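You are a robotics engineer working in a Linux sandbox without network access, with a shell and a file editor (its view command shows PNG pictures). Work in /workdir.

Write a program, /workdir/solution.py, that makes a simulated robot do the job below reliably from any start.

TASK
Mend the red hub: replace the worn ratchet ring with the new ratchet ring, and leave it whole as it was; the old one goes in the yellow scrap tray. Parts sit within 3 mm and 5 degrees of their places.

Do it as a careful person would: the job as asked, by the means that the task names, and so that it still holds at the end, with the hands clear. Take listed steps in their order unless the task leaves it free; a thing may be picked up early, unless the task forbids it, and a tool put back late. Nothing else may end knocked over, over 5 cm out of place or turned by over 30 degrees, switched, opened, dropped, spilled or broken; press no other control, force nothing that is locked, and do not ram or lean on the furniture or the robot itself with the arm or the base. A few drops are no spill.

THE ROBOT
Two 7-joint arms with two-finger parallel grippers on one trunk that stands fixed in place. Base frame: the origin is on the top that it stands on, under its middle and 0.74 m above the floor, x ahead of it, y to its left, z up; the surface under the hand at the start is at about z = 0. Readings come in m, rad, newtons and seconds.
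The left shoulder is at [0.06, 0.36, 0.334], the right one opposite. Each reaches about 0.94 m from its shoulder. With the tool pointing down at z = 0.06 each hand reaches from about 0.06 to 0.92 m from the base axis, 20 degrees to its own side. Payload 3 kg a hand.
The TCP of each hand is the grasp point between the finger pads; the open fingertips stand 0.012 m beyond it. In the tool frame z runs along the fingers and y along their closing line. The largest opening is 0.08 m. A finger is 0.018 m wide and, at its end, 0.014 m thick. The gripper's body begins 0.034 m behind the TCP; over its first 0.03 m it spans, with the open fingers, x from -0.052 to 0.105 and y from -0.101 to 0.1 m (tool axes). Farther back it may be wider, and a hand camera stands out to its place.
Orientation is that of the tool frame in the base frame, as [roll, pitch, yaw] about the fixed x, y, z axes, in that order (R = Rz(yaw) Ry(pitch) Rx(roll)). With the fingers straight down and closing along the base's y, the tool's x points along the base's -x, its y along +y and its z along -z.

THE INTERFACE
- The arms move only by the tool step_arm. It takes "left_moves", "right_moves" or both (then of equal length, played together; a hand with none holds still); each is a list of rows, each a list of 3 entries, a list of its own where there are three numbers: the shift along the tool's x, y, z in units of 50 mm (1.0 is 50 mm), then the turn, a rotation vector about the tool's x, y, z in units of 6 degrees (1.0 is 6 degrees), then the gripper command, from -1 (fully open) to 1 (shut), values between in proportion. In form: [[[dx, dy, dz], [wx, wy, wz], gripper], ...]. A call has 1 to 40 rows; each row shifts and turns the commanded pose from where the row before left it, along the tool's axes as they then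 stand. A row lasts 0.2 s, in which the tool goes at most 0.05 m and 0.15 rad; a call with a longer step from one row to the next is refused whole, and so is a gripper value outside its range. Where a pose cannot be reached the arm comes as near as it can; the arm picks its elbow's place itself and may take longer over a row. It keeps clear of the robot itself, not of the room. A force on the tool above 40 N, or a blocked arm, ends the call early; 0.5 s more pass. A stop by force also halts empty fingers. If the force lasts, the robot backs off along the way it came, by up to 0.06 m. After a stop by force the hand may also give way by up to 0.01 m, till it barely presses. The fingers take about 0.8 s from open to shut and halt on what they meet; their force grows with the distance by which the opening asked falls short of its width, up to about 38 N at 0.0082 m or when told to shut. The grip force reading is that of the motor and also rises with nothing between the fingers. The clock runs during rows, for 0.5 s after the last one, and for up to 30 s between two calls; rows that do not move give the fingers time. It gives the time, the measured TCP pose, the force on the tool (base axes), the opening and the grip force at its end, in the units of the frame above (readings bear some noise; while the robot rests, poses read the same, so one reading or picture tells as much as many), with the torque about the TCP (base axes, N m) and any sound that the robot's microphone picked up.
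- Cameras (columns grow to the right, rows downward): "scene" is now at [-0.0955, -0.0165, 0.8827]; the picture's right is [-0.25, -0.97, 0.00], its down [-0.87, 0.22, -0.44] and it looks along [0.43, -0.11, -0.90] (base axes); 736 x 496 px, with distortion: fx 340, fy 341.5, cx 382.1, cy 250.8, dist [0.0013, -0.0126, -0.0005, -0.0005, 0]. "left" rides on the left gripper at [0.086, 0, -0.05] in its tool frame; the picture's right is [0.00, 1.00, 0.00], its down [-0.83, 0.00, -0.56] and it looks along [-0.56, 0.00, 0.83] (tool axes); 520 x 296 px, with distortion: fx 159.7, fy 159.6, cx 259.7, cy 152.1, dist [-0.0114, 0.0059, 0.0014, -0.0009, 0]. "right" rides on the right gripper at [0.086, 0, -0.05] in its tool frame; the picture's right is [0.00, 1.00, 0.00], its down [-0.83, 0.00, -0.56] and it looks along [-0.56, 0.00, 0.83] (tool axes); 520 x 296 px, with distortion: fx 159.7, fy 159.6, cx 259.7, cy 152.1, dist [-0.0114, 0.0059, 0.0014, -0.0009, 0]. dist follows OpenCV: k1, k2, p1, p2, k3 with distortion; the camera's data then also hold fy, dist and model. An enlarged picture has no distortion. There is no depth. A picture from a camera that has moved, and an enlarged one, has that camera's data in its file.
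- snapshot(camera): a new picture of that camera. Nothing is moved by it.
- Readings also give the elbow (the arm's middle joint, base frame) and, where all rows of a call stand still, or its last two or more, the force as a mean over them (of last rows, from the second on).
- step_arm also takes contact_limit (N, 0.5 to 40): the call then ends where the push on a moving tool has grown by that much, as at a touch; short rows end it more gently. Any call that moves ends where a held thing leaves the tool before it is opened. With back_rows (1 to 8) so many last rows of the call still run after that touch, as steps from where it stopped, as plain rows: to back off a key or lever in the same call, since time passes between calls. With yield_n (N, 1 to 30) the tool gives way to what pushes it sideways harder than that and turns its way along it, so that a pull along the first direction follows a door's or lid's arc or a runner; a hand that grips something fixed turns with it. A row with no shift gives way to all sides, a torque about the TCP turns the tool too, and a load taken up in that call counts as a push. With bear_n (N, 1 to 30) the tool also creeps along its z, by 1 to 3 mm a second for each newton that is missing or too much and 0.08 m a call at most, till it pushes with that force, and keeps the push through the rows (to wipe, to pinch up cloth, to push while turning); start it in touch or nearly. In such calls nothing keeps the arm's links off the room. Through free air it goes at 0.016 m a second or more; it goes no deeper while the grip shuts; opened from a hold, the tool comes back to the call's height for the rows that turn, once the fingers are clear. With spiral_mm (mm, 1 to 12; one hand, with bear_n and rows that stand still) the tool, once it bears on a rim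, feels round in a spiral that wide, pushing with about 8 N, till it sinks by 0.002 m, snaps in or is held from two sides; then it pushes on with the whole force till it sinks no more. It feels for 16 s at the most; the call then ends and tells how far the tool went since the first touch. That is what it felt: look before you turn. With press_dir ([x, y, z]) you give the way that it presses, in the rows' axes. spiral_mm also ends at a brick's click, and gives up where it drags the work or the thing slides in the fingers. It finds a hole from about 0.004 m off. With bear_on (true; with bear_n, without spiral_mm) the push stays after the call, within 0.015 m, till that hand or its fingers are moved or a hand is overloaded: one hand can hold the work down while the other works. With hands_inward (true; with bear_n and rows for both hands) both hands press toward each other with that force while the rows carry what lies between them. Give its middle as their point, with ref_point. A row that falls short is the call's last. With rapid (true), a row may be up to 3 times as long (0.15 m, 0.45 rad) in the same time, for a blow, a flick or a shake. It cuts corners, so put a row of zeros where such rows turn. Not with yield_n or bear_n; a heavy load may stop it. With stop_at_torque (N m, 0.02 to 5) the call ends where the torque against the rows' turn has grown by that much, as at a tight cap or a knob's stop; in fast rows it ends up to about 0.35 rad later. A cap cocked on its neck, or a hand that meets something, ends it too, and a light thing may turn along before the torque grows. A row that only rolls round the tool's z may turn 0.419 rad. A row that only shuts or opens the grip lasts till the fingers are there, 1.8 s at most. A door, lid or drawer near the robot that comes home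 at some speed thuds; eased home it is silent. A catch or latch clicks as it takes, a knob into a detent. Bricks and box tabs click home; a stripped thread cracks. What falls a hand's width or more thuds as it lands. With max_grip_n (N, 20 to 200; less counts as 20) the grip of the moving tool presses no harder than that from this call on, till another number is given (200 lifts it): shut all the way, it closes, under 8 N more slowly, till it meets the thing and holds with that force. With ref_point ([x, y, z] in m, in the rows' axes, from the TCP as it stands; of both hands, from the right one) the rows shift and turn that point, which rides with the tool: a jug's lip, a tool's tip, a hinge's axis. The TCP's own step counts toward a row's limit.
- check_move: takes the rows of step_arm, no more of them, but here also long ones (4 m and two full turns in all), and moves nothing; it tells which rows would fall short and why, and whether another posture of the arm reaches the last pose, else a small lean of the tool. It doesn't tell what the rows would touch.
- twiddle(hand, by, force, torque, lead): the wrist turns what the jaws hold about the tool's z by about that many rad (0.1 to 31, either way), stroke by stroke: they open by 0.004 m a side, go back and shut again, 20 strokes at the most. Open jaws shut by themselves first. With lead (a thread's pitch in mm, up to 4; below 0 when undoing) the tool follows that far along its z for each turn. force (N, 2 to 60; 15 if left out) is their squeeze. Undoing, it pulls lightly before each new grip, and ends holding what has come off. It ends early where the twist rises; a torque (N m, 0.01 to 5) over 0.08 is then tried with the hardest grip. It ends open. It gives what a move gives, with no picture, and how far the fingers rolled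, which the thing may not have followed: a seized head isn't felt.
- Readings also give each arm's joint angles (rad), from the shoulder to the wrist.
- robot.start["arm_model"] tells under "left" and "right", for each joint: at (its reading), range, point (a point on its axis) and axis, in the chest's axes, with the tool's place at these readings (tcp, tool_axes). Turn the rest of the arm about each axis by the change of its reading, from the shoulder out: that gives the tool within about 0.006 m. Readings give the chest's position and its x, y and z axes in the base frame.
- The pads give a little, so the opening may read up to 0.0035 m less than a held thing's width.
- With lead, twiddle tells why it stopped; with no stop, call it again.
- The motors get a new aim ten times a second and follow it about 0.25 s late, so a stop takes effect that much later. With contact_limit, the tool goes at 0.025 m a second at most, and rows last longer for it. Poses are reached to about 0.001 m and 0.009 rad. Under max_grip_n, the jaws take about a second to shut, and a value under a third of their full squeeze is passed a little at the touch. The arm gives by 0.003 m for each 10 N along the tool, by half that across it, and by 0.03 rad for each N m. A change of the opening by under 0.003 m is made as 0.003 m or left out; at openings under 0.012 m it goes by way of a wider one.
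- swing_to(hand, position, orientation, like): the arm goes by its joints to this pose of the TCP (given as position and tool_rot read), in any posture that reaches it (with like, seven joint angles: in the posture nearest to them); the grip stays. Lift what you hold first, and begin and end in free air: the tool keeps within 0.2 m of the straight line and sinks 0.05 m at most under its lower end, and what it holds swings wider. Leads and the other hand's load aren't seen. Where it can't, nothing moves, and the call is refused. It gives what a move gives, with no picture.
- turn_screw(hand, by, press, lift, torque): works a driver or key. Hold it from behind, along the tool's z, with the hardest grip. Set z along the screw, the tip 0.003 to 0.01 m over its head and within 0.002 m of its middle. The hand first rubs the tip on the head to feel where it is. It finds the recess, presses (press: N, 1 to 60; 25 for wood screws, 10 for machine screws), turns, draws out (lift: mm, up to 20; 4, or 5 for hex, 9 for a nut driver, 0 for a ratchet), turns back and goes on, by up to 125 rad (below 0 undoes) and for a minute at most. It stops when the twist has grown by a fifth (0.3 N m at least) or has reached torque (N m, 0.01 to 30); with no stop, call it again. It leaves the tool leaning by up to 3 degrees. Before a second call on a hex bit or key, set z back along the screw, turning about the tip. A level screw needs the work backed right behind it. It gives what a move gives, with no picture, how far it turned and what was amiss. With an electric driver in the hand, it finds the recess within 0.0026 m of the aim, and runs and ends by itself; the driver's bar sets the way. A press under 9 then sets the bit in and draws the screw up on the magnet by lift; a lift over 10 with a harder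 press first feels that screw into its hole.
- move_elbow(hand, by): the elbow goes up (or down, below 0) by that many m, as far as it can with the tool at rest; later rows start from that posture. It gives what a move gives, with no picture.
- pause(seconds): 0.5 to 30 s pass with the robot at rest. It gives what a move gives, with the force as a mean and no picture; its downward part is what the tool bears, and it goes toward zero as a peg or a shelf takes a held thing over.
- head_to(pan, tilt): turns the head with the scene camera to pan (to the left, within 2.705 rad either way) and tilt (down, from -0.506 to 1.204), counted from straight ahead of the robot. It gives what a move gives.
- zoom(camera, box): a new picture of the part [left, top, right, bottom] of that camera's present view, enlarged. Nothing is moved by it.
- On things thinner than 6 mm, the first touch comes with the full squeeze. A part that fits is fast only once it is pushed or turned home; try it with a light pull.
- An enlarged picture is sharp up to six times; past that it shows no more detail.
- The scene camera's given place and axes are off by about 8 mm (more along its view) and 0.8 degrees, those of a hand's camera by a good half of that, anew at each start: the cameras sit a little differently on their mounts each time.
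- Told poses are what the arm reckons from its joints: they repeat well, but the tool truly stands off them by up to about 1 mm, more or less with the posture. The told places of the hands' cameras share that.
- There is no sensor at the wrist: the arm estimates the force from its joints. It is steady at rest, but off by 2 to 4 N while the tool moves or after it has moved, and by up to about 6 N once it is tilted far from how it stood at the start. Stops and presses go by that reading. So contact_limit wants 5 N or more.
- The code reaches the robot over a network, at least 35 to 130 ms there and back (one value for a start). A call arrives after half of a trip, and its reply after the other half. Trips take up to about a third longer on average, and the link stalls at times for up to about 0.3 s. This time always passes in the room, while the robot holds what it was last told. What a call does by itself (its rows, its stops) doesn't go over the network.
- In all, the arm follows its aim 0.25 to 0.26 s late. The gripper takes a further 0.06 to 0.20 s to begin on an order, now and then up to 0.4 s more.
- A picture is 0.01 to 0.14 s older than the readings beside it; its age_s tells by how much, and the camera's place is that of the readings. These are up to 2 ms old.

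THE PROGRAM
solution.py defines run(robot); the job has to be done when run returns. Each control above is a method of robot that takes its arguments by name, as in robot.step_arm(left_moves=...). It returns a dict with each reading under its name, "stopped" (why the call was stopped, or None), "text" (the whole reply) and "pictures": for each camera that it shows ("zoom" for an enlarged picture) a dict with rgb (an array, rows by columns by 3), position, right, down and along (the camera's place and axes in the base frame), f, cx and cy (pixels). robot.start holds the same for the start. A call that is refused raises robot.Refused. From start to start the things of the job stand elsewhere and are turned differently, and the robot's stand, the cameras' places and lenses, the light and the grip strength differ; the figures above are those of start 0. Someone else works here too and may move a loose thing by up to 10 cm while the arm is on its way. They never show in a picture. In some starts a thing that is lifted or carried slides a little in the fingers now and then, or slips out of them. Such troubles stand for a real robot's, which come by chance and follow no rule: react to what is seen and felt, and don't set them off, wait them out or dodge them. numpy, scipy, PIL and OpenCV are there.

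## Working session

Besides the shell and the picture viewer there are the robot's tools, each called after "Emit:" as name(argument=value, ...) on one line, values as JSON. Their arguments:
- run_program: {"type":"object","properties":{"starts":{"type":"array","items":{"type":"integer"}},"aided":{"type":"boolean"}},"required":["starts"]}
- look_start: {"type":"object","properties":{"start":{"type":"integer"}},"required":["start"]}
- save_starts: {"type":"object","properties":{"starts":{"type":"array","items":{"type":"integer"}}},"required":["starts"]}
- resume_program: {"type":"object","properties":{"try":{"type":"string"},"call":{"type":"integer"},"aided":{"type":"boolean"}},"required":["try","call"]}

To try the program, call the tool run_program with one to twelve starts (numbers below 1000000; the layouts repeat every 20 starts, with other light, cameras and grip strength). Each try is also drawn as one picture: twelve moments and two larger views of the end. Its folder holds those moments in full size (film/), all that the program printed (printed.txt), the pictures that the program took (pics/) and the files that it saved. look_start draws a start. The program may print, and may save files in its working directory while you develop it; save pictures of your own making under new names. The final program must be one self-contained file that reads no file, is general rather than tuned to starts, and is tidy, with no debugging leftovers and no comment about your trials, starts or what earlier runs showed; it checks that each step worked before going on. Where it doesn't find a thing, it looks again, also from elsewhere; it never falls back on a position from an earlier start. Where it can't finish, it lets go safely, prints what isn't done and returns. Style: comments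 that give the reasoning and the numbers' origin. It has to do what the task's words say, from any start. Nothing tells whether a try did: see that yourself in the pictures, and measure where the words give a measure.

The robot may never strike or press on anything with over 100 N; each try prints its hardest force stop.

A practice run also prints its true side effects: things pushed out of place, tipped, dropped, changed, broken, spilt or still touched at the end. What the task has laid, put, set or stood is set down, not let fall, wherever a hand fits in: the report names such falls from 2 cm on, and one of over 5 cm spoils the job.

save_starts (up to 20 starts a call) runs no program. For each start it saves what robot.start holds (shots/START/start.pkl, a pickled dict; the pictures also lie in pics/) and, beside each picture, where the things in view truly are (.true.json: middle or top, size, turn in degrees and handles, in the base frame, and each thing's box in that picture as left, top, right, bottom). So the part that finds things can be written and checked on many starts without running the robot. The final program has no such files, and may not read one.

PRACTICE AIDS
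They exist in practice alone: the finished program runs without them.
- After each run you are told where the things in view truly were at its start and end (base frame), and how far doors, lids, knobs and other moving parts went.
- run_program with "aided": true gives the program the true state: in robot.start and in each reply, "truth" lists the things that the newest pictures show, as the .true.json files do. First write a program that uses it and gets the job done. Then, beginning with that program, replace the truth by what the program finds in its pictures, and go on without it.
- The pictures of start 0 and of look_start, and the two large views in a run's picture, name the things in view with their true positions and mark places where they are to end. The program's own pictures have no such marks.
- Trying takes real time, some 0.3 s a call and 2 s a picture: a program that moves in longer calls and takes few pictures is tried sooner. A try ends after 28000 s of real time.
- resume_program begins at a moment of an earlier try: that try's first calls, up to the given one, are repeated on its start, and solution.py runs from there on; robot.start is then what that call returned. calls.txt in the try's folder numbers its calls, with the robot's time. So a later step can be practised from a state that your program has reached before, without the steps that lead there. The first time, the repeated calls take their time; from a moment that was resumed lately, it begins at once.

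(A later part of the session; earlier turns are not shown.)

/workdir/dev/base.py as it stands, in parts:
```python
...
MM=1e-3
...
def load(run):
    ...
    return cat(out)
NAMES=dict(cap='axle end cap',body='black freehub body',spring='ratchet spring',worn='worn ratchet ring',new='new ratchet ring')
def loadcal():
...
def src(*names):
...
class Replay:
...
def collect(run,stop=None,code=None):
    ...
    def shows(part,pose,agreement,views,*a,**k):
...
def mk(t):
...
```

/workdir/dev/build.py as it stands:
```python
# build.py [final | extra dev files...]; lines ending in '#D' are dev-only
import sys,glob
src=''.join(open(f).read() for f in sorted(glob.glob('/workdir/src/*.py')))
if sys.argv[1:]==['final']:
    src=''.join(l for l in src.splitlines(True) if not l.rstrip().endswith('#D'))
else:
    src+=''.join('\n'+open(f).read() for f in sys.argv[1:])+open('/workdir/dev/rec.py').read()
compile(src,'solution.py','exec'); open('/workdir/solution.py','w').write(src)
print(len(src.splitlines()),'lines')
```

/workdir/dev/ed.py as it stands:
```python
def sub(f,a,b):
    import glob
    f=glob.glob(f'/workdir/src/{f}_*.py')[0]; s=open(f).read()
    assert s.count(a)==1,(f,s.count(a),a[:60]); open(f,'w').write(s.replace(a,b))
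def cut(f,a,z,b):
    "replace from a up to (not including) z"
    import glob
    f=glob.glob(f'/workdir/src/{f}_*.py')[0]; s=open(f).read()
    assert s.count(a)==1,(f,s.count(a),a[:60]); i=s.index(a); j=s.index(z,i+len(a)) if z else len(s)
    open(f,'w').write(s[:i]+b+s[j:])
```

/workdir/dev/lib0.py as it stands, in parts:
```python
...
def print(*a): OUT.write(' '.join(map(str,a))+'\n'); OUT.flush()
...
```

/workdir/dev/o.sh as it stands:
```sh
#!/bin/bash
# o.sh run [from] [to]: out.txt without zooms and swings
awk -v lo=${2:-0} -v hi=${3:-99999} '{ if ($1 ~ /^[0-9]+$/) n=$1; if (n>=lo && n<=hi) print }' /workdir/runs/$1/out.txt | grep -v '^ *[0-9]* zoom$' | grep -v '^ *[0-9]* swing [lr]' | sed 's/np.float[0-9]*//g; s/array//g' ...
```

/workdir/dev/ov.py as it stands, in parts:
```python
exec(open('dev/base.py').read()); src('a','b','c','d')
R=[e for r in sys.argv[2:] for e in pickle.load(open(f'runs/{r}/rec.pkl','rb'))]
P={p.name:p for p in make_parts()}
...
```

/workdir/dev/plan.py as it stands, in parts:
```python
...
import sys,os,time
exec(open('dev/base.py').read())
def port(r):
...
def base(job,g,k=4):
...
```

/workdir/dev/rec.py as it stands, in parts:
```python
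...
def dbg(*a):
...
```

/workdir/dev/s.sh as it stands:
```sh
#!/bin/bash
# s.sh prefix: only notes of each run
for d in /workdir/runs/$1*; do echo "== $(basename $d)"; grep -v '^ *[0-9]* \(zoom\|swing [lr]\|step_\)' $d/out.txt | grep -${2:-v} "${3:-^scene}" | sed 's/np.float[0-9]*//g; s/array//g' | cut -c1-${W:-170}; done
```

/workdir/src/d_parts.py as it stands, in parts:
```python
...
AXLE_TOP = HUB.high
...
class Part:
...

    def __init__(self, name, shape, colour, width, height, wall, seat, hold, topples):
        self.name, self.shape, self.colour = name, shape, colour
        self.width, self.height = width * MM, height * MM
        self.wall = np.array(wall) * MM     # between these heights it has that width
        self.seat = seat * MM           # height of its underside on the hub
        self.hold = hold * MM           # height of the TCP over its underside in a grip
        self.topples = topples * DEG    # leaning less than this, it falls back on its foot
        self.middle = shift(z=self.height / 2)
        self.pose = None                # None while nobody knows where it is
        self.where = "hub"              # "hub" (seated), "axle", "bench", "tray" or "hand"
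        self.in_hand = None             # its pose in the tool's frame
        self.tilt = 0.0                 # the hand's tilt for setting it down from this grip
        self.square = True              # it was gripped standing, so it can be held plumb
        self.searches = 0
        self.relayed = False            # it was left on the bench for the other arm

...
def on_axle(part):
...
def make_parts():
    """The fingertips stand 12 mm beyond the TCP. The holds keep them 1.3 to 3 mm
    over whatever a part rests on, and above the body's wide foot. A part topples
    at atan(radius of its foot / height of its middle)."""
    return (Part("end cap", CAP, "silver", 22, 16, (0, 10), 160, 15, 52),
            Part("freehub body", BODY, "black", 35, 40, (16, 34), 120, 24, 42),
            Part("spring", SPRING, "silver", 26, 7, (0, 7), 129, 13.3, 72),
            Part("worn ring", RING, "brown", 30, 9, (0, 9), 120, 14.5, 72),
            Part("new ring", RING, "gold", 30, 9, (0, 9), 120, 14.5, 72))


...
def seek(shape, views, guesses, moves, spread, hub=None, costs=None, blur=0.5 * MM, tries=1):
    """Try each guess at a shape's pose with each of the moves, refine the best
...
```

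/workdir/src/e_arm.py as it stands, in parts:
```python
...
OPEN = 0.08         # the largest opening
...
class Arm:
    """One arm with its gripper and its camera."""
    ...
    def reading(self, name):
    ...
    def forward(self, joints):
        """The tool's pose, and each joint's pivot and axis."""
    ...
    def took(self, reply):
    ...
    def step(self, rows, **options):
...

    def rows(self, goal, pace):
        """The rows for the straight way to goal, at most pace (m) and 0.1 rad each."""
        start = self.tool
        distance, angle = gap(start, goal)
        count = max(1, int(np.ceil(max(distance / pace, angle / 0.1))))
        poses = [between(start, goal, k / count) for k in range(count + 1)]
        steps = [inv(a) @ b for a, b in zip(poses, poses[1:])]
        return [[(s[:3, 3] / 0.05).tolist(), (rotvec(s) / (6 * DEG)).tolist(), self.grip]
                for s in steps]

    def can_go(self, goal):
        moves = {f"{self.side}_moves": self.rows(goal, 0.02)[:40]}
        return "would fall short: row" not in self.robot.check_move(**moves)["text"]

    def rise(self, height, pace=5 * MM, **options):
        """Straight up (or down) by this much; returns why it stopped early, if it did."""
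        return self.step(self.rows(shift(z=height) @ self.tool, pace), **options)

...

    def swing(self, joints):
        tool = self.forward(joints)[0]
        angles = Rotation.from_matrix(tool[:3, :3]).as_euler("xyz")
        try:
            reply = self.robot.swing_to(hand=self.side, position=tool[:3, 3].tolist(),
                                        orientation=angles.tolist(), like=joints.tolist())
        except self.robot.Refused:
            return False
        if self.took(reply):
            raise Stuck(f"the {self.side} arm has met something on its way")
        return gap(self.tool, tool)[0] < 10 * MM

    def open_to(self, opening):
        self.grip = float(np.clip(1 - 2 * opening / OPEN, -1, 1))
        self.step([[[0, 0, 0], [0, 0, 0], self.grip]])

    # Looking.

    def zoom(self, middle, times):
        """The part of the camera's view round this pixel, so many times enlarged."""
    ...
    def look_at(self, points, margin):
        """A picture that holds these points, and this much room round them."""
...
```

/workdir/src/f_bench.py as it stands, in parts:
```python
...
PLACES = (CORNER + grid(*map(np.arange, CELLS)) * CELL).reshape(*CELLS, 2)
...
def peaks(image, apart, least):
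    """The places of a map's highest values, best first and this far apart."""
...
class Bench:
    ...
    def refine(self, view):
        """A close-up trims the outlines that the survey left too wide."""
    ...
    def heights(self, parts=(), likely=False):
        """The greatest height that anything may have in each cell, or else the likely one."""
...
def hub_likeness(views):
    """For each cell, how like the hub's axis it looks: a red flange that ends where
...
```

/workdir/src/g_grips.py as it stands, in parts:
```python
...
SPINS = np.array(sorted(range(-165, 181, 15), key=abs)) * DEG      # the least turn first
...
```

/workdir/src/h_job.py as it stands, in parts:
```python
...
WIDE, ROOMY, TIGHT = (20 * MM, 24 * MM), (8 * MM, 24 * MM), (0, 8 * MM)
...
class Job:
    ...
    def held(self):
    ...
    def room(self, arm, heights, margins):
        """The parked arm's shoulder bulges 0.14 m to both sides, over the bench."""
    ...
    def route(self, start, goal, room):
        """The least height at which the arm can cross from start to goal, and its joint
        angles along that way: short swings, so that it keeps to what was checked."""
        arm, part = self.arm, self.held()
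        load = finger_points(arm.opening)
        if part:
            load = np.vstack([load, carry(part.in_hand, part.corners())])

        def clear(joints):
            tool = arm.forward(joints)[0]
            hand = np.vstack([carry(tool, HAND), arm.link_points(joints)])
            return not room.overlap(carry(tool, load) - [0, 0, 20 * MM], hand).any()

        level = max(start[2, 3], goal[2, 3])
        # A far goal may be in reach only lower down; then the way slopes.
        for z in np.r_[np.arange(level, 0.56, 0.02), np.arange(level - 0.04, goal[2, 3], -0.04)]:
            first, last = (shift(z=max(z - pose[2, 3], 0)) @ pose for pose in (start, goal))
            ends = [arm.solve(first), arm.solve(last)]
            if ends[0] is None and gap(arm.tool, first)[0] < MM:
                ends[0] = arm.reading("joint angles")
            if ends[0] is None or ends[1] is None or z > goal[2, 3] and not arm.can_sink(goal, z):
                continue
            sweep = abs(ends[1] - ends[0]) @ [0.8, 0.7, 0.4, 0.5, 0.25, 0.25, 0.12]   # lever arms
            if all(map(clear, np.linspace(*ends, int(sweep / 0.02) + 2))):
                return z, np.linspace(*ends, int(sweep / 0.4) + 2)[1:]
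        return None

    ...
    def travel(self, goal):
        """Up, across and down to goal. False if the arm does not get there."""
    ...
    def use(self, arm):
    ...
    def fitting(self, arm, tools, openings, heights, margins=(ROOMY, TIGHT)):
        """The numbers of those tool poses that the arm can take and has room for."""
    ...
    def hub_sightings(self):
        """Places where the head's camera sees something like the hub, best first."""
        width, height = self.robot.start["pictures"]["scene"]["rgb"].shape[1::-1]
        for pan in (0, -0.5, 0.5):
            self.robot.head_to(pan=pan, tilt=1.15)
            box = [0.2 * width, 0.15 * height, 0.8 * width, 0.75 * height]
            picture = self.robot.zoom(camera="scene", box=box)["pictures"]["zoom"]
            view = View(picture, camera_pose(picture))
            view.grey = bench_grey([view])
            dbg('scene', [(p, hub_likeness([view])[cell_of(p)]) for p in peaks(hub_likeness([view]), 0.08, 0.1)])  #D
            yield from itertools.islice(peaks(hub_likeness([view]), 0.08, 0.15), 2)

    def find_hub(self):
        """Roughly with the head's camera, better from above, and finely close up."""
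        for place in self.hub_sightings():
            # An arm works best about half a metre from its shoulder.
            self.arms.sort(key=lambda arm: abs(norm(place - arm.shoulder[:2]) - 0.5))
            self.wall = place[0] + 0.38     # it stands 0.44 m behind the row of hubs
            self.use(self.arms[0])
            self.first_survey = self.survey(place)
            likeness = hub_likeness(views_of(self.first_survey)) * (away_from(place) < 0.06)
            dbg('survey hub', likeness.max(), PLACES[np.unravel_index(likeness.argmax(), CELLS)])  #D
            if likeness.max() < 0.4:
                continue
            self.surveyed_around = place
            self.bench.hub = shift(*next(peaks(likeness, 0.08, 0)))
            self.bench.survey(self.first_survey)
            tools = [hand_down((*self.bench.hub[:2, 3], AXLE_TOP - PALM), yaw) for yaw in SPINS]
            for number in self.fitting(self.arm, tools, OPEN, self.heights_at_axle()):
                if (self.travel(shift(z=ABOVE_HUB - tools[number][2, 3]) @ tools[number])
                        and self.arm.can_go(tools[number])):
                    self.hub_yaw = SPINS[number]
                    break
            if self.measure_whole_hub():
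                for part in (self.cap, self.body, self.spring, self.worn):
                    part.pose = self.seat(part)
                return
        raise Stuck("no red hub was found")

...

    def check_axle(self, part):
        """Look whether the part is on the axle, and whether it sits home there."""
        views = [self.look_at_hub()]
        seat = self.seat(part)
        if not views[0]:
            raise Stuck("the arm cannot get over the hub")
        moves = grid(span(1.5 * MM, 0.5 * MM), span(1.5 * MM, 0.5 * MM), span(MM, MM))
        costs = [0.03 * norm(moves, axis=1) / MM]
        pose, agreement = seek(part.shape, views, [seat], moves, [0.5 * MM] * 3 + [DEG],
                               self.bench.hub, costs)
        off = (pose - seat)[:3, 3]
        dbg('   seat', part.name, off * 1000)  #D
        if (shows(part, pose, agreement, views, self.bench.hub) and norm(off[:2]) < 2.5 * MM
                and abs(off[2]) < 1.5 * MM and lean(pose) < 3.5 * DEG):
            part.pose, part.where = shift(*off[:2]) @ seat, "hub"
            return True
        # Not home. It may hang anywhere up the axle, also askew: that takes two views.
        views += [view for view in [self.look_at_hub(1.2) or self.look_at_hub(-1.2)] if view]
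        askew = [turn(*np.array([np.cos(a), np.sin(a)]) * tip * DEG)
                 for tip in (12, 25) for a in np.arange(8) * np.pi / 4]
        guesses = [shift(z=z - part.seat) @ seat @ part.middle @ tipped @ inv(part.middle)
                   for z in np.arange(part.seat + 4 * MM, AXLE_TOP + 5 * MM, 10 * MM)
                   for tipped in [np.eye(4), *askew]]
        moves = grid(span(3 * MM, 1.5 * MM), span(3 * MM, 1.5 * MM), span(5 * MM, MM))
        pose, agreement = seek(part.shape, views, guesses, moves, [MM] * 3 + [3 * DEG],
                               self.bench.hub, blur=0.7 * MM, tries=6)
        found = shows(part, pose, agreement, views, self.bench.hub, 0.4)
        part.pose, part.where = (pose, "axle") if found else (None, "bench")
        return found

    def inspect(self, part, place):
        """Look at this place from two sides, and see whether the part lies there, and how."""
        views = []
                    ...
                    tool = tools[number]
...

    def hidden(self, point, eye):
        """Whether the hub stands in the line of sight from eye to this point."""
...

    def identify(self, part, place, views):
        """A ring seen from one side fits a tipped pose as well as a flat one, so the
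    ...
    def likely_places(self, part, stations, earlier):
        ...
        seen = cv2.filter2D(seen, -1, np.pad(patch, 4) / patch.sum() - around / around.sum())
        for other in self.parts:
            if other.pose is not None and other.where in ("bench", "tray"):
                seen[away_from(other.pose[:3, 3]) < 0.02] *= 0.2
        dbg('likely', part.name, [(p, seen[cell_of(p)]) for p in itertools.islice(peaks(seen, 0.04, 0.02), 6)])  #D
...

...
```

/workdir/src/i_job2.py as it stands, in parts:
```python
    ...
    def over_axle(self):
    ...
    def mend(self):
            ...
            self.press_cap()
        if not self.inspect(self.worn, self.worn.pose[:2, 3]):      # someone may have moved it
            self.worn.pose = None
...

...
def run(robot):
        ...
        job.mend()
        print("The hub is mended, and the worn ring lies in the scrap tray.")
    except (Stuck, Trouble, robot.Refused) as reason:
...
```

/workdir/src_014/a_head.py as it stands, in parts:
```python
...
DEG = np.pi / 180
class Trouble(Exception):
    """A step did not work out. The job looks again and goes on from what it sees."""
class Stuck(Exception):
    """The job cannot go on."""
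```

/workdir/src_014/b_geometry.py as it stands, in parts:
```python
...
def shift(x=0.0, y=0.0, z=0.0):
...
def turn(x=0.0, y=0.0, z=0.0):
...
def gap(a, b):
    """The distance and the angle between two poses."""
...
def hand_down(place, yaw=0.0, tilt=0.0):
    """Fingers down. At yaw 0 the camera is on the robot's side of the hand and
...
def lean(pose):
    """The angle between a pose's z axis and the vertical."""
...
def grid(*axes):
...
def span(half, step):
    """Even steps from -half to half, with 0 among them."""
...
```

```bash
cd /workdir && tail -12 runs/015_start17/out.txt | cut -c1-230; echo; dev/o.sh 015_start4 296 | cut -c1-170; W=150 dev/s.sh 015_start5 | tail -n +6;  grep -n 'stopped' runs/015_start5/out.txt | cut -c1-170
```

```text
  110 swing r 94.3 [0.5257, -0.2701, 0.4262] [2.7, -1.0, -0.3] 0.08 [0.18, -0.07, -0.01] 
  111 swing r 95.6 [0.6041, -0.2693, 0.425] [2.4, -0.4, 0.3] 0.08 [0.16, 0.18, -0.02] 
  112 swing r 98 [0.6194, -0.271, 0.4211] [2.0, -0.6, -0.1] 0.08 [0.16, 0.24, -0.02] stopped (right hand): the arm was blocked (hand on something outside);
## Not done: the right arm has met something on its way.
  113 step_ r 99.2 [0.6192, -0.2712, 0.48] [1.0, -1.4, -2.8] 0.08 [0.15, 0.27, -0.02] 
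  114 swing r 100.5 [0.6017, -0.4247, 0.4895] [3.4, 0.5, -1.3] 0.08 [-0.12, 0.15, -0.02] 
  115 swing r 101.8 [0.5417, -0.5618, 0.495] [1.2, 0.9, -1.9] 0.08 [-0.26, 0.03, -0.15] 
  116 swing r 104.1 [0.4511, -0.6693, 0.4965] [1.9, -0.6, -2.9] 0.08 [-0.62, -0.08, -0.05] 
  117 swing r 105.4 [0.3364, -0.7432, 0.4954] [2.9, -2.3, -0.7] 0.08 [-0.94, -0.2, -0.01] 
  118 swing r 106.6 [0.2128, -0.7793, 0.4893] [2.3, 0.0, 0.2] 0.08 [-1.2, -0.32, -0.02] 
  119 swing r 108 [0.0904, -0.7784, 0.4801] [1.6, 0.7, -1.6] 0.08 [-1.53, -0.44, 0.03] 
## cpu 8.307 calls 120

   in hand [ 0.2714  0.0553 -0.3872] [-0.181  -0.0955 -0.0008]
   shows end cap 0.6686 0.8077 [ 0.2595 -0.2148  0.1978] 0.2534
  298 step_ l 427.7 [0.262, -0.2148, 0.2129] [0.0, -0.3, -1.5] 0.0212 [1.2, 0.32, 0.04] 
  299 step_ l 429.7 [0.2605, -0.2147, 0.1996] [0.0, -1.3, -1.2] 0.0212 [1.2, 0.34, 0.04] 
  300 step_ l 431.3 [0.2614, -0.2153, 0.1913] [0.0, -0.2, -1.3] 0.0212 [1.19, 0.35, 0.04] 
  301 step_ l 432.3 [0.2609, -0.2159, 0.1877] [0.0, -0.3, -0.6] 0.0212 [1.2, 0.35, 0.04] 
  302 step_ l 434.4 [0.2611, -0.2158, 0.183] [0.3, -0.9, -1.3] 0.0212 [1.2, 0.36, 0.04] stopped in row 8 (left hand): the force on the tool changed by as much
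  303 step_ l 436 [0.261, -0.2157, 0.1829] [0.3, -0.7, -0.1] 0.0212 [1.2, 0.36, 0.04] stopped in row 5 (left hand): the force on the tool changed by as much
  304 step_ l 436.8 [0.2622, -0.2146, 0.184] [0.1, -0.6, -1.1] 0.0212 [1.19, 0.36, 0.04] 
  305 step_ l 438.6 [0.2621, -0.2152, 0.182] [-0.2, -0.6, -0.3] 0.0212 [1.19, 0.36, 0.04] stopped in row 6 (left hand): the force on the tool changed by as much
  306 step_ l 439.5 [0.2609, -0.2151, 0.1832] [3.6, -1.8, -1.2] 0.0212 [1.2, 0.36, 0.04] 
  307 step_ l 441.1 [0.2609, -0.2149, 0.1768] [4.4, -0.4, 3.6] 0.0212 [1.2, 0.37, 0.04] 
   thread end cap [-0.0075  0.2652  3.3152]
  308 step_ l 442.3 [0.2609, -0.2152, 0.1763] [4.0, 0.4, 5.7] 0.0212 [1.2, 0.37, 0.04] 
  309 step_ l 443.5 [0.2609, -0.2153, 0.1762] [3.5, 1.7, 9.2] 0.0212 [1.2, 0.37, 0.04] 
  310 step_ l 444.7 [0.2609, -0.2153, 0.1761] [3.1, 3.1, 11.1] 0.0212 [1.2, 0.37, 0.04] 
  311 step_ l 445.9 [0.2609, -0.2154, 0.176] [2.4, 4.8, 15.0] 0.0212 [1.2, 0.37, 0.04] 
  312 step_ l 447.1 [0.2607, -0.215, 0.1748] [2.2, 6.0, 15.8] 0.0212 [1.2, 0.37, 0.04]  heard: snap
  313 step_ l 448.4 [0.2604, -0.215, 0.1748] [2.0, 0.5, 5.2] 0.0212 [1.19, 0.37, 0.04] 
  314 step_ l 449.8 [0.2604, -0.2149, 0.1747] [0.6, -1.3, -0.9] 0.034 [1.19, 0.37, 0.04] 
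  315 step_ l 451.6 [0.2596, -0.2154, 0.2167] [-0.9, 0.0, -1.1] 0.034 [1.19, 0.31, 0.05] 
  316 step_ l 452.4 [0.2598, -0.2154, 0.22] [-0.8, -0.5, -1.6] 0.034 [1.19, 0.3, 0.05] 
   seat end cap [-0.4011  0.1666  0.1778]
   shows end cap 0.741 0.9618 [ 0.2603 -0.215   0.1601] 0.3866
  323 step_ l 459.9 [0.3642, -0.3611, 0.0797] [0.3, -0.5, -0.1] 0.034 [1.15, 1.1, 0.04] 
  324 step_ l 461.1 [0.3642, -0.361, 0.0795] [0.2, -0.8, -0.1] 0.08 [1.15, 1.1, 0.04] 
## Not done: the left arm cannot get out of the way.
  326 step_ l 465.6 [0.3642, -0.3606, 0.1254] [0.2, -0.6, -1.0] 0.08 [1.15, 1.03, 0.04] 
## cpu 25.75 calls 327
   identify 2 0.7894 0.05786 0.7911 1.102
   shows new ring 0.7894 0.8925 [ 0.1678 -0.0064 -0.0007] 0.05786
   seat end cap [0.2128 0.0667 0.2472]
   shows end cap 0.7258 0.8662 [0.2609 0.0843 0.1597] 0.372
   grip end cap right [0.2609 0.0843 0.1745] [0. 0.]
   down end cap right [ 0.24   -0.0442  0.0146] [0. 0.]
## the part slipped out of the fingers
## looking for the end cap
   seat end cap [-1.2837 -2.0659 -0.7962]
   shows end cap 0.26 0.4983 [0.2594 0.0821 0.1587] 0.1619
   shows end cap 0.4346 0.36 [0.2594 0.0819 0.158 ] 12.25
   seat end cap [-1.4142  1.8637 -0.9514]
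   shows end cap 0.2603 0.4748 [0.2593 0.0861 0.1585] 0.1843
   shows end cap 0.4255 0.4001 [0.2575 0.0817 0.1579] 0.6701
   grip end cap right [0.2577 0.0817 0.1729] [0.6701 0.    ]
## the fingers missed the end cap
## looking for the end cap
likely end cap [(([0.74 , 0.092]), (0.42277196)), (([ 0.74 , -0.548]), (0.40140656)), (([ 0.74 , -0.488]), (0.39069158)), (([0.696, 0.088]), (0.381015
   seat end cap [-1.4682 -1.9037 -0.8568]
   shows end cap 0.2645 0.4997 [0.2592 0.0823 0.1586] 0.201
   shows end cap 0.3994 0.3664 [0.259  0.0845 0.158 ] 12.12
## the end cap was not found
## looking for the end cap
likely end cap [(([ 0.728, -0.476]), (0.5088364)), (([0.74 , 0.096]), (0.41706532)), (([ 0.516, -0.676]), (0.40176904)), (([ 0.272, -0.216]), (0.39298
   identify 2 0.1194 180 0.3922 90.39
   shows end cap 0.3922 0.8352 [ 0.5334 -0.6542  0.0204] 90.39
   identify 2 0.2057 0.01819 0.3972 112.2
   shows end cap 0.3972 0.4155 [ 0.2773 -0.2056  0.0156] 112.2
   seat end cap [-1.3681 -1.9655 -1.0524]
   shows end cap 0.3016 0.4689 [0.2593 0.0822 0.1584] 0.184
   seat end cap [-1.3563 -2.0175 -0.8252]
   shows end cap 0.2618 0.4885 [0.2593 0.0822 0.1587] 0.2067
   shows end cap 0.4158 0.3927 [0.2615 0.0811 0.1589] 25.9
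   grip end cap right [0.255  0.0814 0.1724] [25.895  0.   ]
## the fingers missed the end cap
## looking for the end cap
likely end cap [(([ 0.732, -0.476]), (0.46998018)), (([ 0.74 , -0.676]), (0.43143404)), (([0.744, 0.092]), (0.42610422)), (([0.692, 0.06 ]), (0.421233
   seat end cap [-1.3178 -1.2856 -1.0153]
   shows end cap 0.3013 0.4463 [0.2594 0.0829 0.1585] 0.3433
   seat end cap [-1.3324 -1.6996 -0.8705]
   shows end cap 0.2729 0.4843 [0.2594 0.0825 0.1586] 0.3876
   shows end cap 0.425 0.4115 [0.2579 0.0827 0.1579] 0.4815
   grip end cap right [0.2579 0.0828 0.1729] [0.4815 0.    ]
## the fingers missed the end cap
## looking for the end cap
   seat end cap [-1.2592 -1.6946 -0.8873]
   shows end cap 0.2594 0.4971 [0.2594 0.0825 0.1586] 0.2081
   shows end cap 0.4051 0.3663 [0.2587 0.0838 0.1581] 9.12
   seat end cap [-1.2339 -1.824  -0.868 ]
   shows end cap 0.266 0.4873 [0.2595 0.0824 0.1586] 0.2702
   shows end cap 0.4235 0.3662 [0.2603 0.0837 0.1588] 24.19
## Not done: the end cap lies where no hand can grip it.
## cpu 30.2 calls 321
109:  106 swing r 117.9 [0.2402, -0.0444, 0.2258] [-0.1, 0.4, 1.8] 0 [1.03, -0.4, 0.02] stopped (right hand): the held thing left the tool; the commanded pose heard: thud
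```

View /workdir/runs/015_start17/film.png

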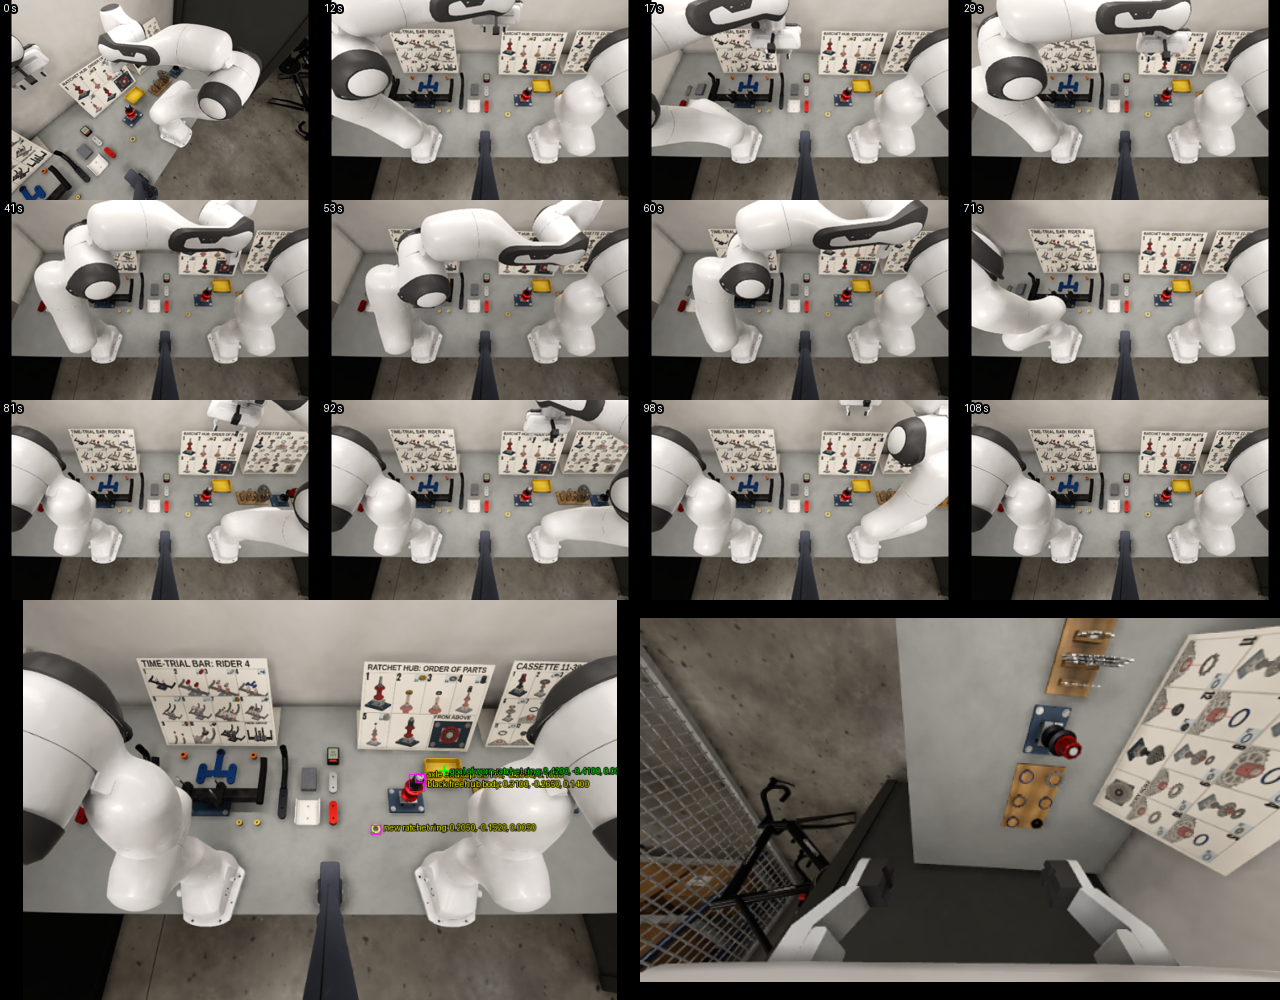

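```bash
cd /workdir && grep -v ' zoom$' runs/015_start17/out.txt | sed -n '18,75p' | cut -c1-200 | sed 's/np.float[0-9]*//g; s/array//g'; grep -n REFUSED runs/015_start*/out.txt | cut -c1-250; tail -4 runs/015_start8/out.txt | cut -c1-200
```

```text
  31 swing l 28.9 [0.3219, -0.1451, 0.4129] [0.8, -0.2, 1.7] 0.08 [0.93, 0.12, 0.08] 
  32 swing l 30.2 [0.3997, -0.1453, 0.413] [0.8, -0.5, -0.4] 0.08 [0.86, 0.28, 0.04] 
  33 swing l 31.4 [0.4766, -0.1297, 0.4064] [0.2, 0.9, 0.8] 0.08 [0.78, 0.44, 0.01] 
  38 swing l 33.5 [0.436, -0.1646, 0.4065] [-0.2, -0.7, 0.6] 0.08 [0.86, 0.36, 0.01] 
  39 swing l 34.8 [0.392, -0.1921, 0.4063] [0.6, -0.3, 0.7] 0.08 [0.93, 0.28, 0.02] 
  40 swing l 36 [0.3472, -0.2129, 0.4063] [0.1, -0.8, 0.3] 0.08 [0.99, 0.2, 0.04] 
  45 swing l 39 [0.3563, -0.2441, 0.4042] [-0.1, -1.4, 0.9] 0.08 [1.01, 0.28, 0.07] 
  46 swing l 41.3 [0.3623, -0.2766, 0.4042] [0.8, -2.0, 0.3] 0.08 [1.06, 0.36, 0.06] 
  47 swing l 43.6 [0.3643, -0.3094, 0.4042] [0.3, -1.7, -0.1] 0.08 [1.1, 0.44, 0.06] 
  48 swing l 45.9 [0.3634, -0.3427, 0.4063] [0.0, -1.1, -2.1] 0.08 [1.12, 0.52, 0.1] 
survey hub 0.5944 [ 0.308 -0.264]
  53 swing l 52.9 [0.3374, -0.3042, 0.4045] [0.7, -0.6, -0.2] 0.08 [1.2, 0.44, -0.02] 
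  54 swing_to REFUSED it found no way there; nothing moved
  55 swing_to REFUSED it found no way there; nothing moved
  56 swing_to REFUSED it found no way there; nothing moved
  57 swing_to REFUSED it found no way there; nothing moved
  58 swing_to REFUSED it found no way there; nothing moved
  59 swing_to REFUSED it found no way there; nothing moved
  60 swing_to REFUSED it found no way there; nothing moved
  61 swing_to REFUSED it found no way there; nothing moved
  62 swing_to REFUSED it found no way there; nothing moved
  63 swing_to REFUSED it found no way there; nothing moved
  64 swing_to REFUSED it found no way there; nothing moved
  65 swing_to REFUSED it found no way there; nothing moved
  66 swing_to REFUSED it found no way there; nothing moved
  67 swing_to REFUSED it found no way there; nothing moved
  68 swing_to REFUSED it found no way there; nothing moved
  69 swing_to REFUSED it found no way there; nothing moved
  70 swing_to REFUSED it found no way there; nothing moved
  71 swing_to REFUSED it found no way there; nothing moved
  72 swing_to REFUSED it found no way there; nothing moved
  73 swing_to REFUSED it found no way there; nothing moved
  74 swing_to REFUSED it found no way there; nothing moved
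  75 swing_to REFUSED it found no way there; nothing moved
  76 swing_to REFUSED it found no way there; nothing moved
  77 step_ l 59.7 [0.3384, -0.3043, 0.48] [1.2, -3.4, -0.9] 0.08 [0.96, 0.52, 0.37] 
  78 swing l 61.1 [0.503, -0.1716, 0.4915] [0.2, -1.6, -0.5] 0.08 [0.87, 0.39, 0.03] 
  79 swing l 62.4 [0.6143, -0.0021, 0.5018] [2.0, -2.1, -0.9] 0.08 [0.6, 0.28, -0.01] 
  80 swing l 63.9 [0.6658, 0.1848, 0.5083] [-0.9, -1.1, -1.4] 0.08 [0.3, 0.18, -0.01] 
  81 swing l 65.3 [0.6574, 0.3701, 0.5117] [-1.0, 0.1, 1.3] 0.08 [0.13, 0.07, -0.15] 
  82 swing l 67.6 [0.5971, 0.5324, 0.5117] [0.2, -1.0, 0.1] 0.08 [-0.02, -0.03, -0.28] 
  83 swing l 69.4 [0.4929, 0.6617, 0.5091] [-0.4, -2.1, -0.1] 0.08 [-0.59, -0.13, -0.01] 
  84 swing l 70.8 [0.3631, 0.7471, 0.5032] [2.0, 0.1, 0.6] 0.08 [-0.87, -0.23, -0.03] 
  85 swing l 72.9 [0.2239, 0.786, 0.4931] [1.7, -1.1, -0.3] 0.08 [-1.19, -0.33, -0.01] 
  86 swing l 74.5 [0.0896, 0.7791, 0.4801] [-0.8, -1.1, 1.0] 0.08 [-1.53, -0.44, 0.02] 
  87 swing r 76.1 [0.2611, -0.7145, 0.4764] [2.0, -1.5, -0.6] 0.08 [-1.07, -0.43, -0.01] 
  88 swing r 77.6 [0.3841, -0.5876, 0.4751] [2.7, -0.5, -2.2] 0.08 [-0.65, -0.42, -0.01] 
  89 swing r 79.8 [0.4385, -0.4264, 0.4749] [2.2, -2.4, -2.3] 0.08 [-0.25, -0.41, -0.0] 
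  90 swing r 81.3 [0.4181, -0.2588, 0.4775] [3.2, 0.4, -0.7] 0.08 [0.16, -0.4, 0.01] 
  91 swing r 82.8 [0.3291, -0.1203, 0.4805] [1.3, -2.5, -2.9] 0.08 [0.57, -0.39, 0.01] 
  93 step_ r 84.9 [0.3305, -0.1193, 0.4204] [2.7, -1.1, -3.4] 0.08 [0.56, -0.39, 0.02] 
  94 step_ r 86.4 [0.3305, -0.1197, 0.4198] [2.0, 0.3, -3.4] 0.03 [0.56, -0.39, 0.02] 
  96 step_ r 87.8 [0.3305, -0.1197, 0.4198] [1.8, 0.2, -3.2] 0.08 [0.56, -0.39, 0.02] 
  102 swing r 90.1 [0.3947, -0.1895, 0.4192] [2.4, 0.3, -1.9] 0.08 [0.38, -0.36, 0.01] 
  103 swing r 91.2 [0.4421, -0.2741, 0.4197] [1.6, -0.4, -1.9] 0.08 [0.19, -0.32, 0.0] 
  105 step_ r 92.2 [0.4422, -0.2744, 0.4062] [2.0, 0.0, 0.3] 0.08 [0.19, -0.32, 0.0] 
  110 swing r 94.3 [0.5257, -0.2701, 0.4262] [2.7, -1.0, -0.3] 0.08 [0.18, -0.07, -0.01] 
  111 swing r 95.6 [0.6041, -0.2693, 0.425] [2.4, -0.4, 0.3] 0.08 [0.16, 0.18, -0.02] 
runs/015_start17/out.txt:53:  54 swing_to REFUSED it found no way there; nothing moved
runs/015_start17/out.txt:54:  55 swing_to REFUSED it found no way there; nothing moved
runs/015_start17/out.txt:55:  56 swing_to REFUSED it found no way there; nothing moved
runs/015_start17/out.txt:56:  57 swing_to REFUSED it found no way there; nothing moved
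runs/015_start17/out.txt:57:  58 swing_to REFUSED it found no way there; nothing moved
runs/015_start17/out.txt:58:  59 swing_to REFUSED it found no way there; nothing moved
runs/015_start17/out.txt:59:  60 swing_to REFUSED it found no way there; nothing moved
runs/015_start17/out.txt:60:  61 swing_to REFUSED it found no way there; nothing moved
runs/015_start17/out.txt:61:  62 swing_to REFUSED it found no way there; nothing moved
runs/015_start17/out.txt:62:  63 swing_to REFUSED it found no way there; nothing moved
runs/015_start17/out.txt:63:  64 swing_to REFUSED it found no way there; nothing moved
runs/015_start17/out.txt:64:  65 swing_to REFUSED it found no way there; nothing moved
runs/015_start17/out.txt:65:  66 swing_to REFUSED it found no way there; nothing moved
runs/015_start17/out.txt:66:  67 swing_to REFUSED it found no way there; nothing moved
runs/015_start17/out.txt:67:  68 swing_to REFUSED it found no way there; nothing moved
runs/015_start17/out.txt:68:  69 swing_to REFUSED it found no way there; nothing moved
runs/015_start17/out.txt:69:  70 swing_to REFUSED it found no way there; nothing moved
runs/015_start17/out.txt:70:  71 swing_to REFUSED it found no way there; nothing moved
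runs/015_start17/out.txt:71:  72 swing_to REFUSED it found no way there; nothing moved
runs/015_start17/out.txt:72:  73 swing_to REFUSED it found no way there; nothing moved
runs/015_start17/out.txt:73:  74 swing_to REFUSED it found no way there; nothing moved
runs/015_start17/out.txt:74:  75 swing_to REFUSED it found no way there; nothing moved
runs/015_start17/out.txt:75:  76 swing_to REFUSED it found no way there; nothing moved
  329 zoom
## Not done: the left arm cannot get out of the way.
  330 step_ l 514.3 [0.4115, -0.337, 0.1252] [0.4, -1.7, -1.1] 0.0799 [1.1, 1.01, 0.01] 
## cpu 24.07 calls 331
```

```bash
cd /workdir && cat > /tmp/a.py <<'E'
import sys,os
exec(open('dev/base.py').read()); dbg=lambda *a:None
src('a','d','e','f','g')
P={p.name:p for p in make_parts()}
for r in sys.argv[1:]:
    f=f'runs/{r}/rec.pkl'
    if not os.path.exists(f): pickle.dump(collect(r)[0],open(f,'wb'))
    rec=[e for e in pickle.load(open(f,'rb')) if e['by']=='check_axle' and e['ok'] and len(e['views'])==1]
    absent={'freehub body':['end cap'],'spring':['freehub body'],'worn ring':['spring'],'new ring':['spring']}
    out=[]
    for e in rec:
        for n in absent.get(e['name'],[]):
            part=P[n]; views=[mk(t) for t in e['views']]; hub=e['hub']; seat=hub@shift(z=part.seat)
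            moves = grid(span(1.5 * MM, 0.5 * MM), span(1.5 * MM, 0.5 * MM), span(MM, MM))
            p1,a1=seek(part.shape, views, [seat], moves, [0.5 * MM] * 3 + [DEG],hub,[0.03 * norm(moves, axis=1) / MM])
            askew = [turn(*np.array([np.cos(a), np.sin(a)]) * tip * DEG) for tip in (12, 25) for a in np.arange(8) * np.pi / 4]
            guesses = [shift(z=z - part.seat) @ seat @ part.middle @ tipped @ inv(part.middle) for z in np.arange(part.seat + 4 * MM, AXLE_TOP + 5 * MM, 10 * MM) for tipped in [np.eye(4), *askew]]
            p2,a2=seek(part.shape, views, guesses, grid(span(3 * MM, 1.5 * MM), span(3 * MM, 1.5 * MM), span(5 * MM, MM)), [MM] * 3 + [3 * DEG],hub, blur=0.7 * MM, tries=6)
            out.append('%s %.2f%s/%.2f%s'%(n[:3],a1,'c'*shows(part,p1,1,views,hub),a2,'c'*shows(part,p2,1,views,hub)))
    print(r,'TRUE',' '.join('%s %.2f'%(e['name'][:3],e['ag']) for e in rec),'\n    FALSE',', '.join(out),flush=True)
E
export OMP_NUM_THREADS=1; python3 /tmp/a.py 014_start7 014_start9 014_start10 015_start4 & python3 /tmp/a.py 013_start0 013_start1 013_start3 015_start8; wait
```

```text
Traceback (most recent call last):
  File "/tmp/a.py", line 19, in <module>
    out.append('%s %.2f%s/%.2f%s'%(n[:3],a1,'c'*shows(part,p1,1,views,hub),a2,'c'*shows(part,p2,1,views,hub)))
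                                            ~~~^~~~~~~~~~~~~~~~~~~~~~~~~~~
TypeError: can't multiply sequence by non-int of type 'numpy.bool'
Traceback (most recent call last):
  File "/tmp/a.py", line 19, in <module>
    out.append('%s %.2f%s/%.2f%s'%(n[:3],a1,'c'*shows(part,p1,1,views,hub),a2,'c'*shows(part,p2,1,views,hub)))
                                            ~~~^~~~~~~~~~~~~~~~~~~~~~~~~~~
TypeError: can't multiply sequence by non-int of type 'numpy.bool'
```

```bash
cd /workdir && sed -i "s/'c'\*shows(part,p1,1,views,hub)/'c'*int(shows(part,p1,1,views,hub))/; s/'c'\*shows(part,p2,1,views,hub)/'c'*int(shows(part,p2,1,views,hub))/" /tmp/a.py; export OMP_NUM_THREADS=1; python3 /tmp/a.py 014_start7 014_start9 014_start10 015_start4 & python3 /tmp/a.py 013_start0 013_start1 013_start3 015_start8; wait
```

```text
013_start0 TRUE end 0.69 fre 0.71 spr 0.73 wor 0.52 new 0.50 spr 0.69 fre 0.74 end 0.70 
    FALSE end 0.22c/0.41c, fre 0.14/0.22, spr 0.40/0.43, spr 0.40/0.48, fre 0.16/0.24, end 0.22c/0.45c
014_start7 TRUE end 0.76 fre 0.81 spr 0.77 wor 0.59 new 0.59 spr 0.73 fre 0.81 end 0.75 
    FALSE end 0.23c/0.43, fre 0.19/0.27, spr 0.37/0.49, spr 0.55/0.55, fre 0.19/0.28, end 0.28c/0.47
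013_start1 TRUE end 0.69 fre 0.73 spr 0.74 wor 0.53 new 0.57 spr 0.71 fre 0.71 end 0.70 
    FALSE end 0.22c/0.39c, fre 0.14/0.22, spr 0.36/0.42, spr 0.39/0.51, fre 0.15/0.30, end 0.23c/0.43c
013_start3 TRUE end 0.74 fre 0.75 spr 0.73 wor 0.60 new 0.58 spr 0.71 fre 0.76 end 0.73 
    FALSE end 0.23c/0.44c, fre 0.19/0.25, spr 0.49/0.52, spr 0.49/0.54, fre 0.17/0.28, end 0.22c/0.43c
014_start9 TRUE end 0.69 fre 0.77 spr 0.77 wor 0.56 new 0.55 spr 0.76 fre 0.76 end 0.70 
    FALSE end 0.24c/0.43c, fre 0.12/0.23, spr 0.32/0.43, spr 0.46/0.49, fre 0.13/0.21, end 0.24c/0.43
015_start8 TRUE end 0.78 fre 0.80 spr 0.79 wor 0.56 new 0.60 spr 0.78 fre 0.81 end 0.78 
    FALSE end 0.25c/0.50c, fre 0.19/0.29, spr 0.44/0.49, spr 0.51/0.54, fre 0.20/0.30, end 0.27c/0.50c
014_start10 TRUE end 0.71 fre 0.77 spr 0.72 wor 0.60 new 0.57 spr 0.68 fre 0.76 end 0.72 
    FALSE end 0.21c/0.41c, fre 0.14/0.24, spr 0.39/0.46, spr 0.43/0.51, fre 0.14/0.27, end 0.23c/0.45c
015_start4 TRUE end 0.75 fre 0.79 spr 0.76 wor 0.62 new 0.53 spr 0.73 fre 0.80 end 0.74 
    FALSE end 0.27c/0.52, fre 0.19/0.32, spr 0.43/0.46, spr 0.45/0.53, fre 0.19/0.28, end 0.22c/0.46
```

```bash
cd /workdir && cat > /tmp/e.py <<'E'
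exec(open('dev/ed.py').read())
sub('d','hold, topples):','hold, topples, least):')
sub('d','''        self.middle = shift(z=self.height / 2)
''','''        self.least = least              # on the axle, other edges agree with it less than this
        self.middle = shift(z=self.height / 2)
''')
sub('d','160, 15, 52)','160, 15, 52, 0.56)')
sub('d','120, 24, 42)','120, 24, 42, 0.5)')
sub('d','129, 13.3, 72)','129, 13.3, 72, 0.56)')
sub('d','"brown", 30, 9, (0, 9), 120, 14.5, 72)','"brown", 30, 9, (0, 9), 120, 14.5, 72, 0.38)')
sub('d','"gold", 30, 9, (0, 9), 120, 14.5, 72)','"gold", 30, 9, (0, 9), 120, 14.5, 72, 0.38)')
sub('h','''        if (shows(part, pose, agreement, views, self.bench.hub) and norm(off[:2]) < 2.5 * MM
                and abs(off[2]) < 1.5 * MM and lean(pose) < 3.5 * DEG):''','''        if (shows(part, pose, agreement, views, self.bench.hub, part.least)
                and norm(off[:2]) < 2.5 * MM and abs(off[2]) < 1.5 * MM and lean(pose) < 3.5 * DEG):''')
sub('h','self.bench.hub, 0.4)','self.bench.hub, part.least)')
# wall only once the hub is sure
sub('h','''            self.wall = place[0] + 0.38     # it stands 0.44 m behind the row of hubs
''','')
sub('h','''            self.surveyed_around = place
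''','''            self.surveyed_around = place
''')
sub('h','''                for part in (self.cap, self.body, self.spring, self.worn):
''','''                self.wall = self.bench.hub[0, 3] + 0.38     # the room's is 0.44 m behind the hub
                for part in (self.cap, self.body, self.spring, self.worn):
''')
sub('h','''            yield from itertools.islice(peaks(hub_likeness([view]), 0.08, 0.15), 2)''','''            likeness = hub_likeness([view]) * (PLACES[..., 0] < self.wall - 0.15)
            yield from itertools.islice(peaks(likeness, 0.08, 0.15), 2)''')
sub('h','''        level = max(start[2, 3], goal[2, 3])
        # A far goal may be in reach only lower down; then the way slopes.
        for z in np.r_[np.arange(level, 0.56, 0.02), np.arange(level - 0.04, goal[2, 3], -0.04)]:''','''        low, high = sorted((start[2, 3], goal[2, 3]))
        # A far end may be in reach only lower down; then the way slopes.
        for z in np.r_[np.arange(high, 0.56, 0.02), np.arange(high - 0.03, low, -0.03)]:''')
cut('e','    def swing(self','    def open_to','''    def swing(self, joints):
        """Go to this posture by the joints. Near the other arm the robot finds no such
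        way; there the tool is led along the same path in rows. False if that fails too."""
        tool, start = self.forward(joints)[0], self.reading("joint angles")
        angles = Rotation.from_matrix(tool[:3, :3]).as_euler("xyz")
        try:
            stopped = self.took(self.robot.swing_to(hand=self.side, position=tool[:3, 3].tolist(),
                                                    orientation=angles.tolist(), like=joints.tolist()))
        except self.robot.Refused:
            poses = [self.tool] + [self.forward(j)[0] for j in np.linspace(start, joints, 5)[1:]]
            rows = [row for a, b in zip(poses, poses[1:]) for row in self.rows(b, 20 * MM, a)]
            if not self.can_make(rows):
                return False
            stopped = self.step(rows)
        if stopped:
            raise Stuck(f"the {self.side} arm has met something on its way")
        return gap(self.tool, tool)[0] < 10 * MM

''')
sub('e','''    def rows(self, goal, pace):
        """The rows for the straight way to goal, at most pace (m) and 0.1 rad each."""
        start = self.tool
''','''    def rows(self, goal, pace, start=None):
        """The rows for the straight way to goal, at most pace (m) and 0.1 rad each."""
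        start = self.tool if start is None else start
''')
cut('e','    def can_go','    def rise','''    def can_make(self, rows):
        reply = self.robot.check_move(**{f"{self.side}_moves": rows[:40]})
        return "would fall short: row" not in reply["text"]

    def can_go(self, goal):
        return self.can_make(self.rows(goal, 20 * MM))

''')
cut('h','    def inspect','    def hidden','''    def inspect(self, part, place, sides=2):
        """Look whether the part lies at this place, and how."""
        for arm in sorted(self.arms, key=lambda arm: arm is not self.arm):
            views = list(itertools.islice(self.close_ups(arm, place), sides))
            if views:
                return self.identify(part, place, views)
        return False

    def close_ups(self, arm, place):
        """Pictures of this place from different sides, as near as there is room."""
        taken = []
        for z in (0.08, 0.14, 0.22, 0.37):
            # Back from the place, so that it shows 35 degrees off the vertical.
            back = min(0.7 * (z + 0.05) - 0.086, 0.07)
            tools = [shift(*place) @ turn(z=yaw) @ hand_down((-back, 0, z)) for yaw in SPINS]
            for number in self.fitting(arm, tools, OPEN, self.heights(), [ROOMY]):
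                tool = tools[number]
                if (any(gap(tool, other)[1] < 70 * DEG for other in taken)
                        or self.hidden(np.r_[place, 0.01], (tool @ arm.mount)[:3, 3])):
                    continue
                self.use(arm)
                if self.travel(tool):
                    arm.open_to(OPEN)
                    view = arm.look_at([[*place, 0.01]], 0.055)
                    self.bench.refine(view)
                    taken.append(tool)
                    yield view

''')
sub('i','self.worn.pose[:2, 3]):      #','self.worn.pose[:2, 3], sides=1):     #')
sub('h','''        for other in self.parts:
            if other.pose is not None and other.where in ("bench", "tray"):
''','''        seen[PLACES[..., 0] > self.wall - 0.05] = 0
        for other in self.parts:
            if other.pose is not None and not on_axle(other):
''')
E
python3 /tmp/e.py && cat > dev/drop.py <<'E'

# ---- dev only
import random as _r
_r.seed()
_JOB=[]; _init=Job.__init__
def _i(s,r): _init(s,r); _JOB.append(s)
Job.__init__=_i
_swing=Arm.swing; _DROPS={}
def _sw(s,j):
    ok=_swing(s,j); p=_JOB[0].held()
    if p and p.name not in _DROPS and _r.random()<DROP_P.get(p.name,0) and not _JOB[0].over_axle():
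        _DROPS[p.name]=1; dbg('## DROP',p.name,s.tool[:3,3]); s.open_to(s.opening+.008); s.step([[[0,0,0],[0,0,0],s.grip]]*2); s.open_to(0)
        raise Trouble("the part slipped out of the fingers")
    return ok
Arm.swing=_sw
DROP_P={'end cap':.5,'freehub body':.5,'spring':.5,'worn ring':.3,'new ring':.7}
E
python3 dev/build.py dev/drop.py
```

```text
1818 lines
```

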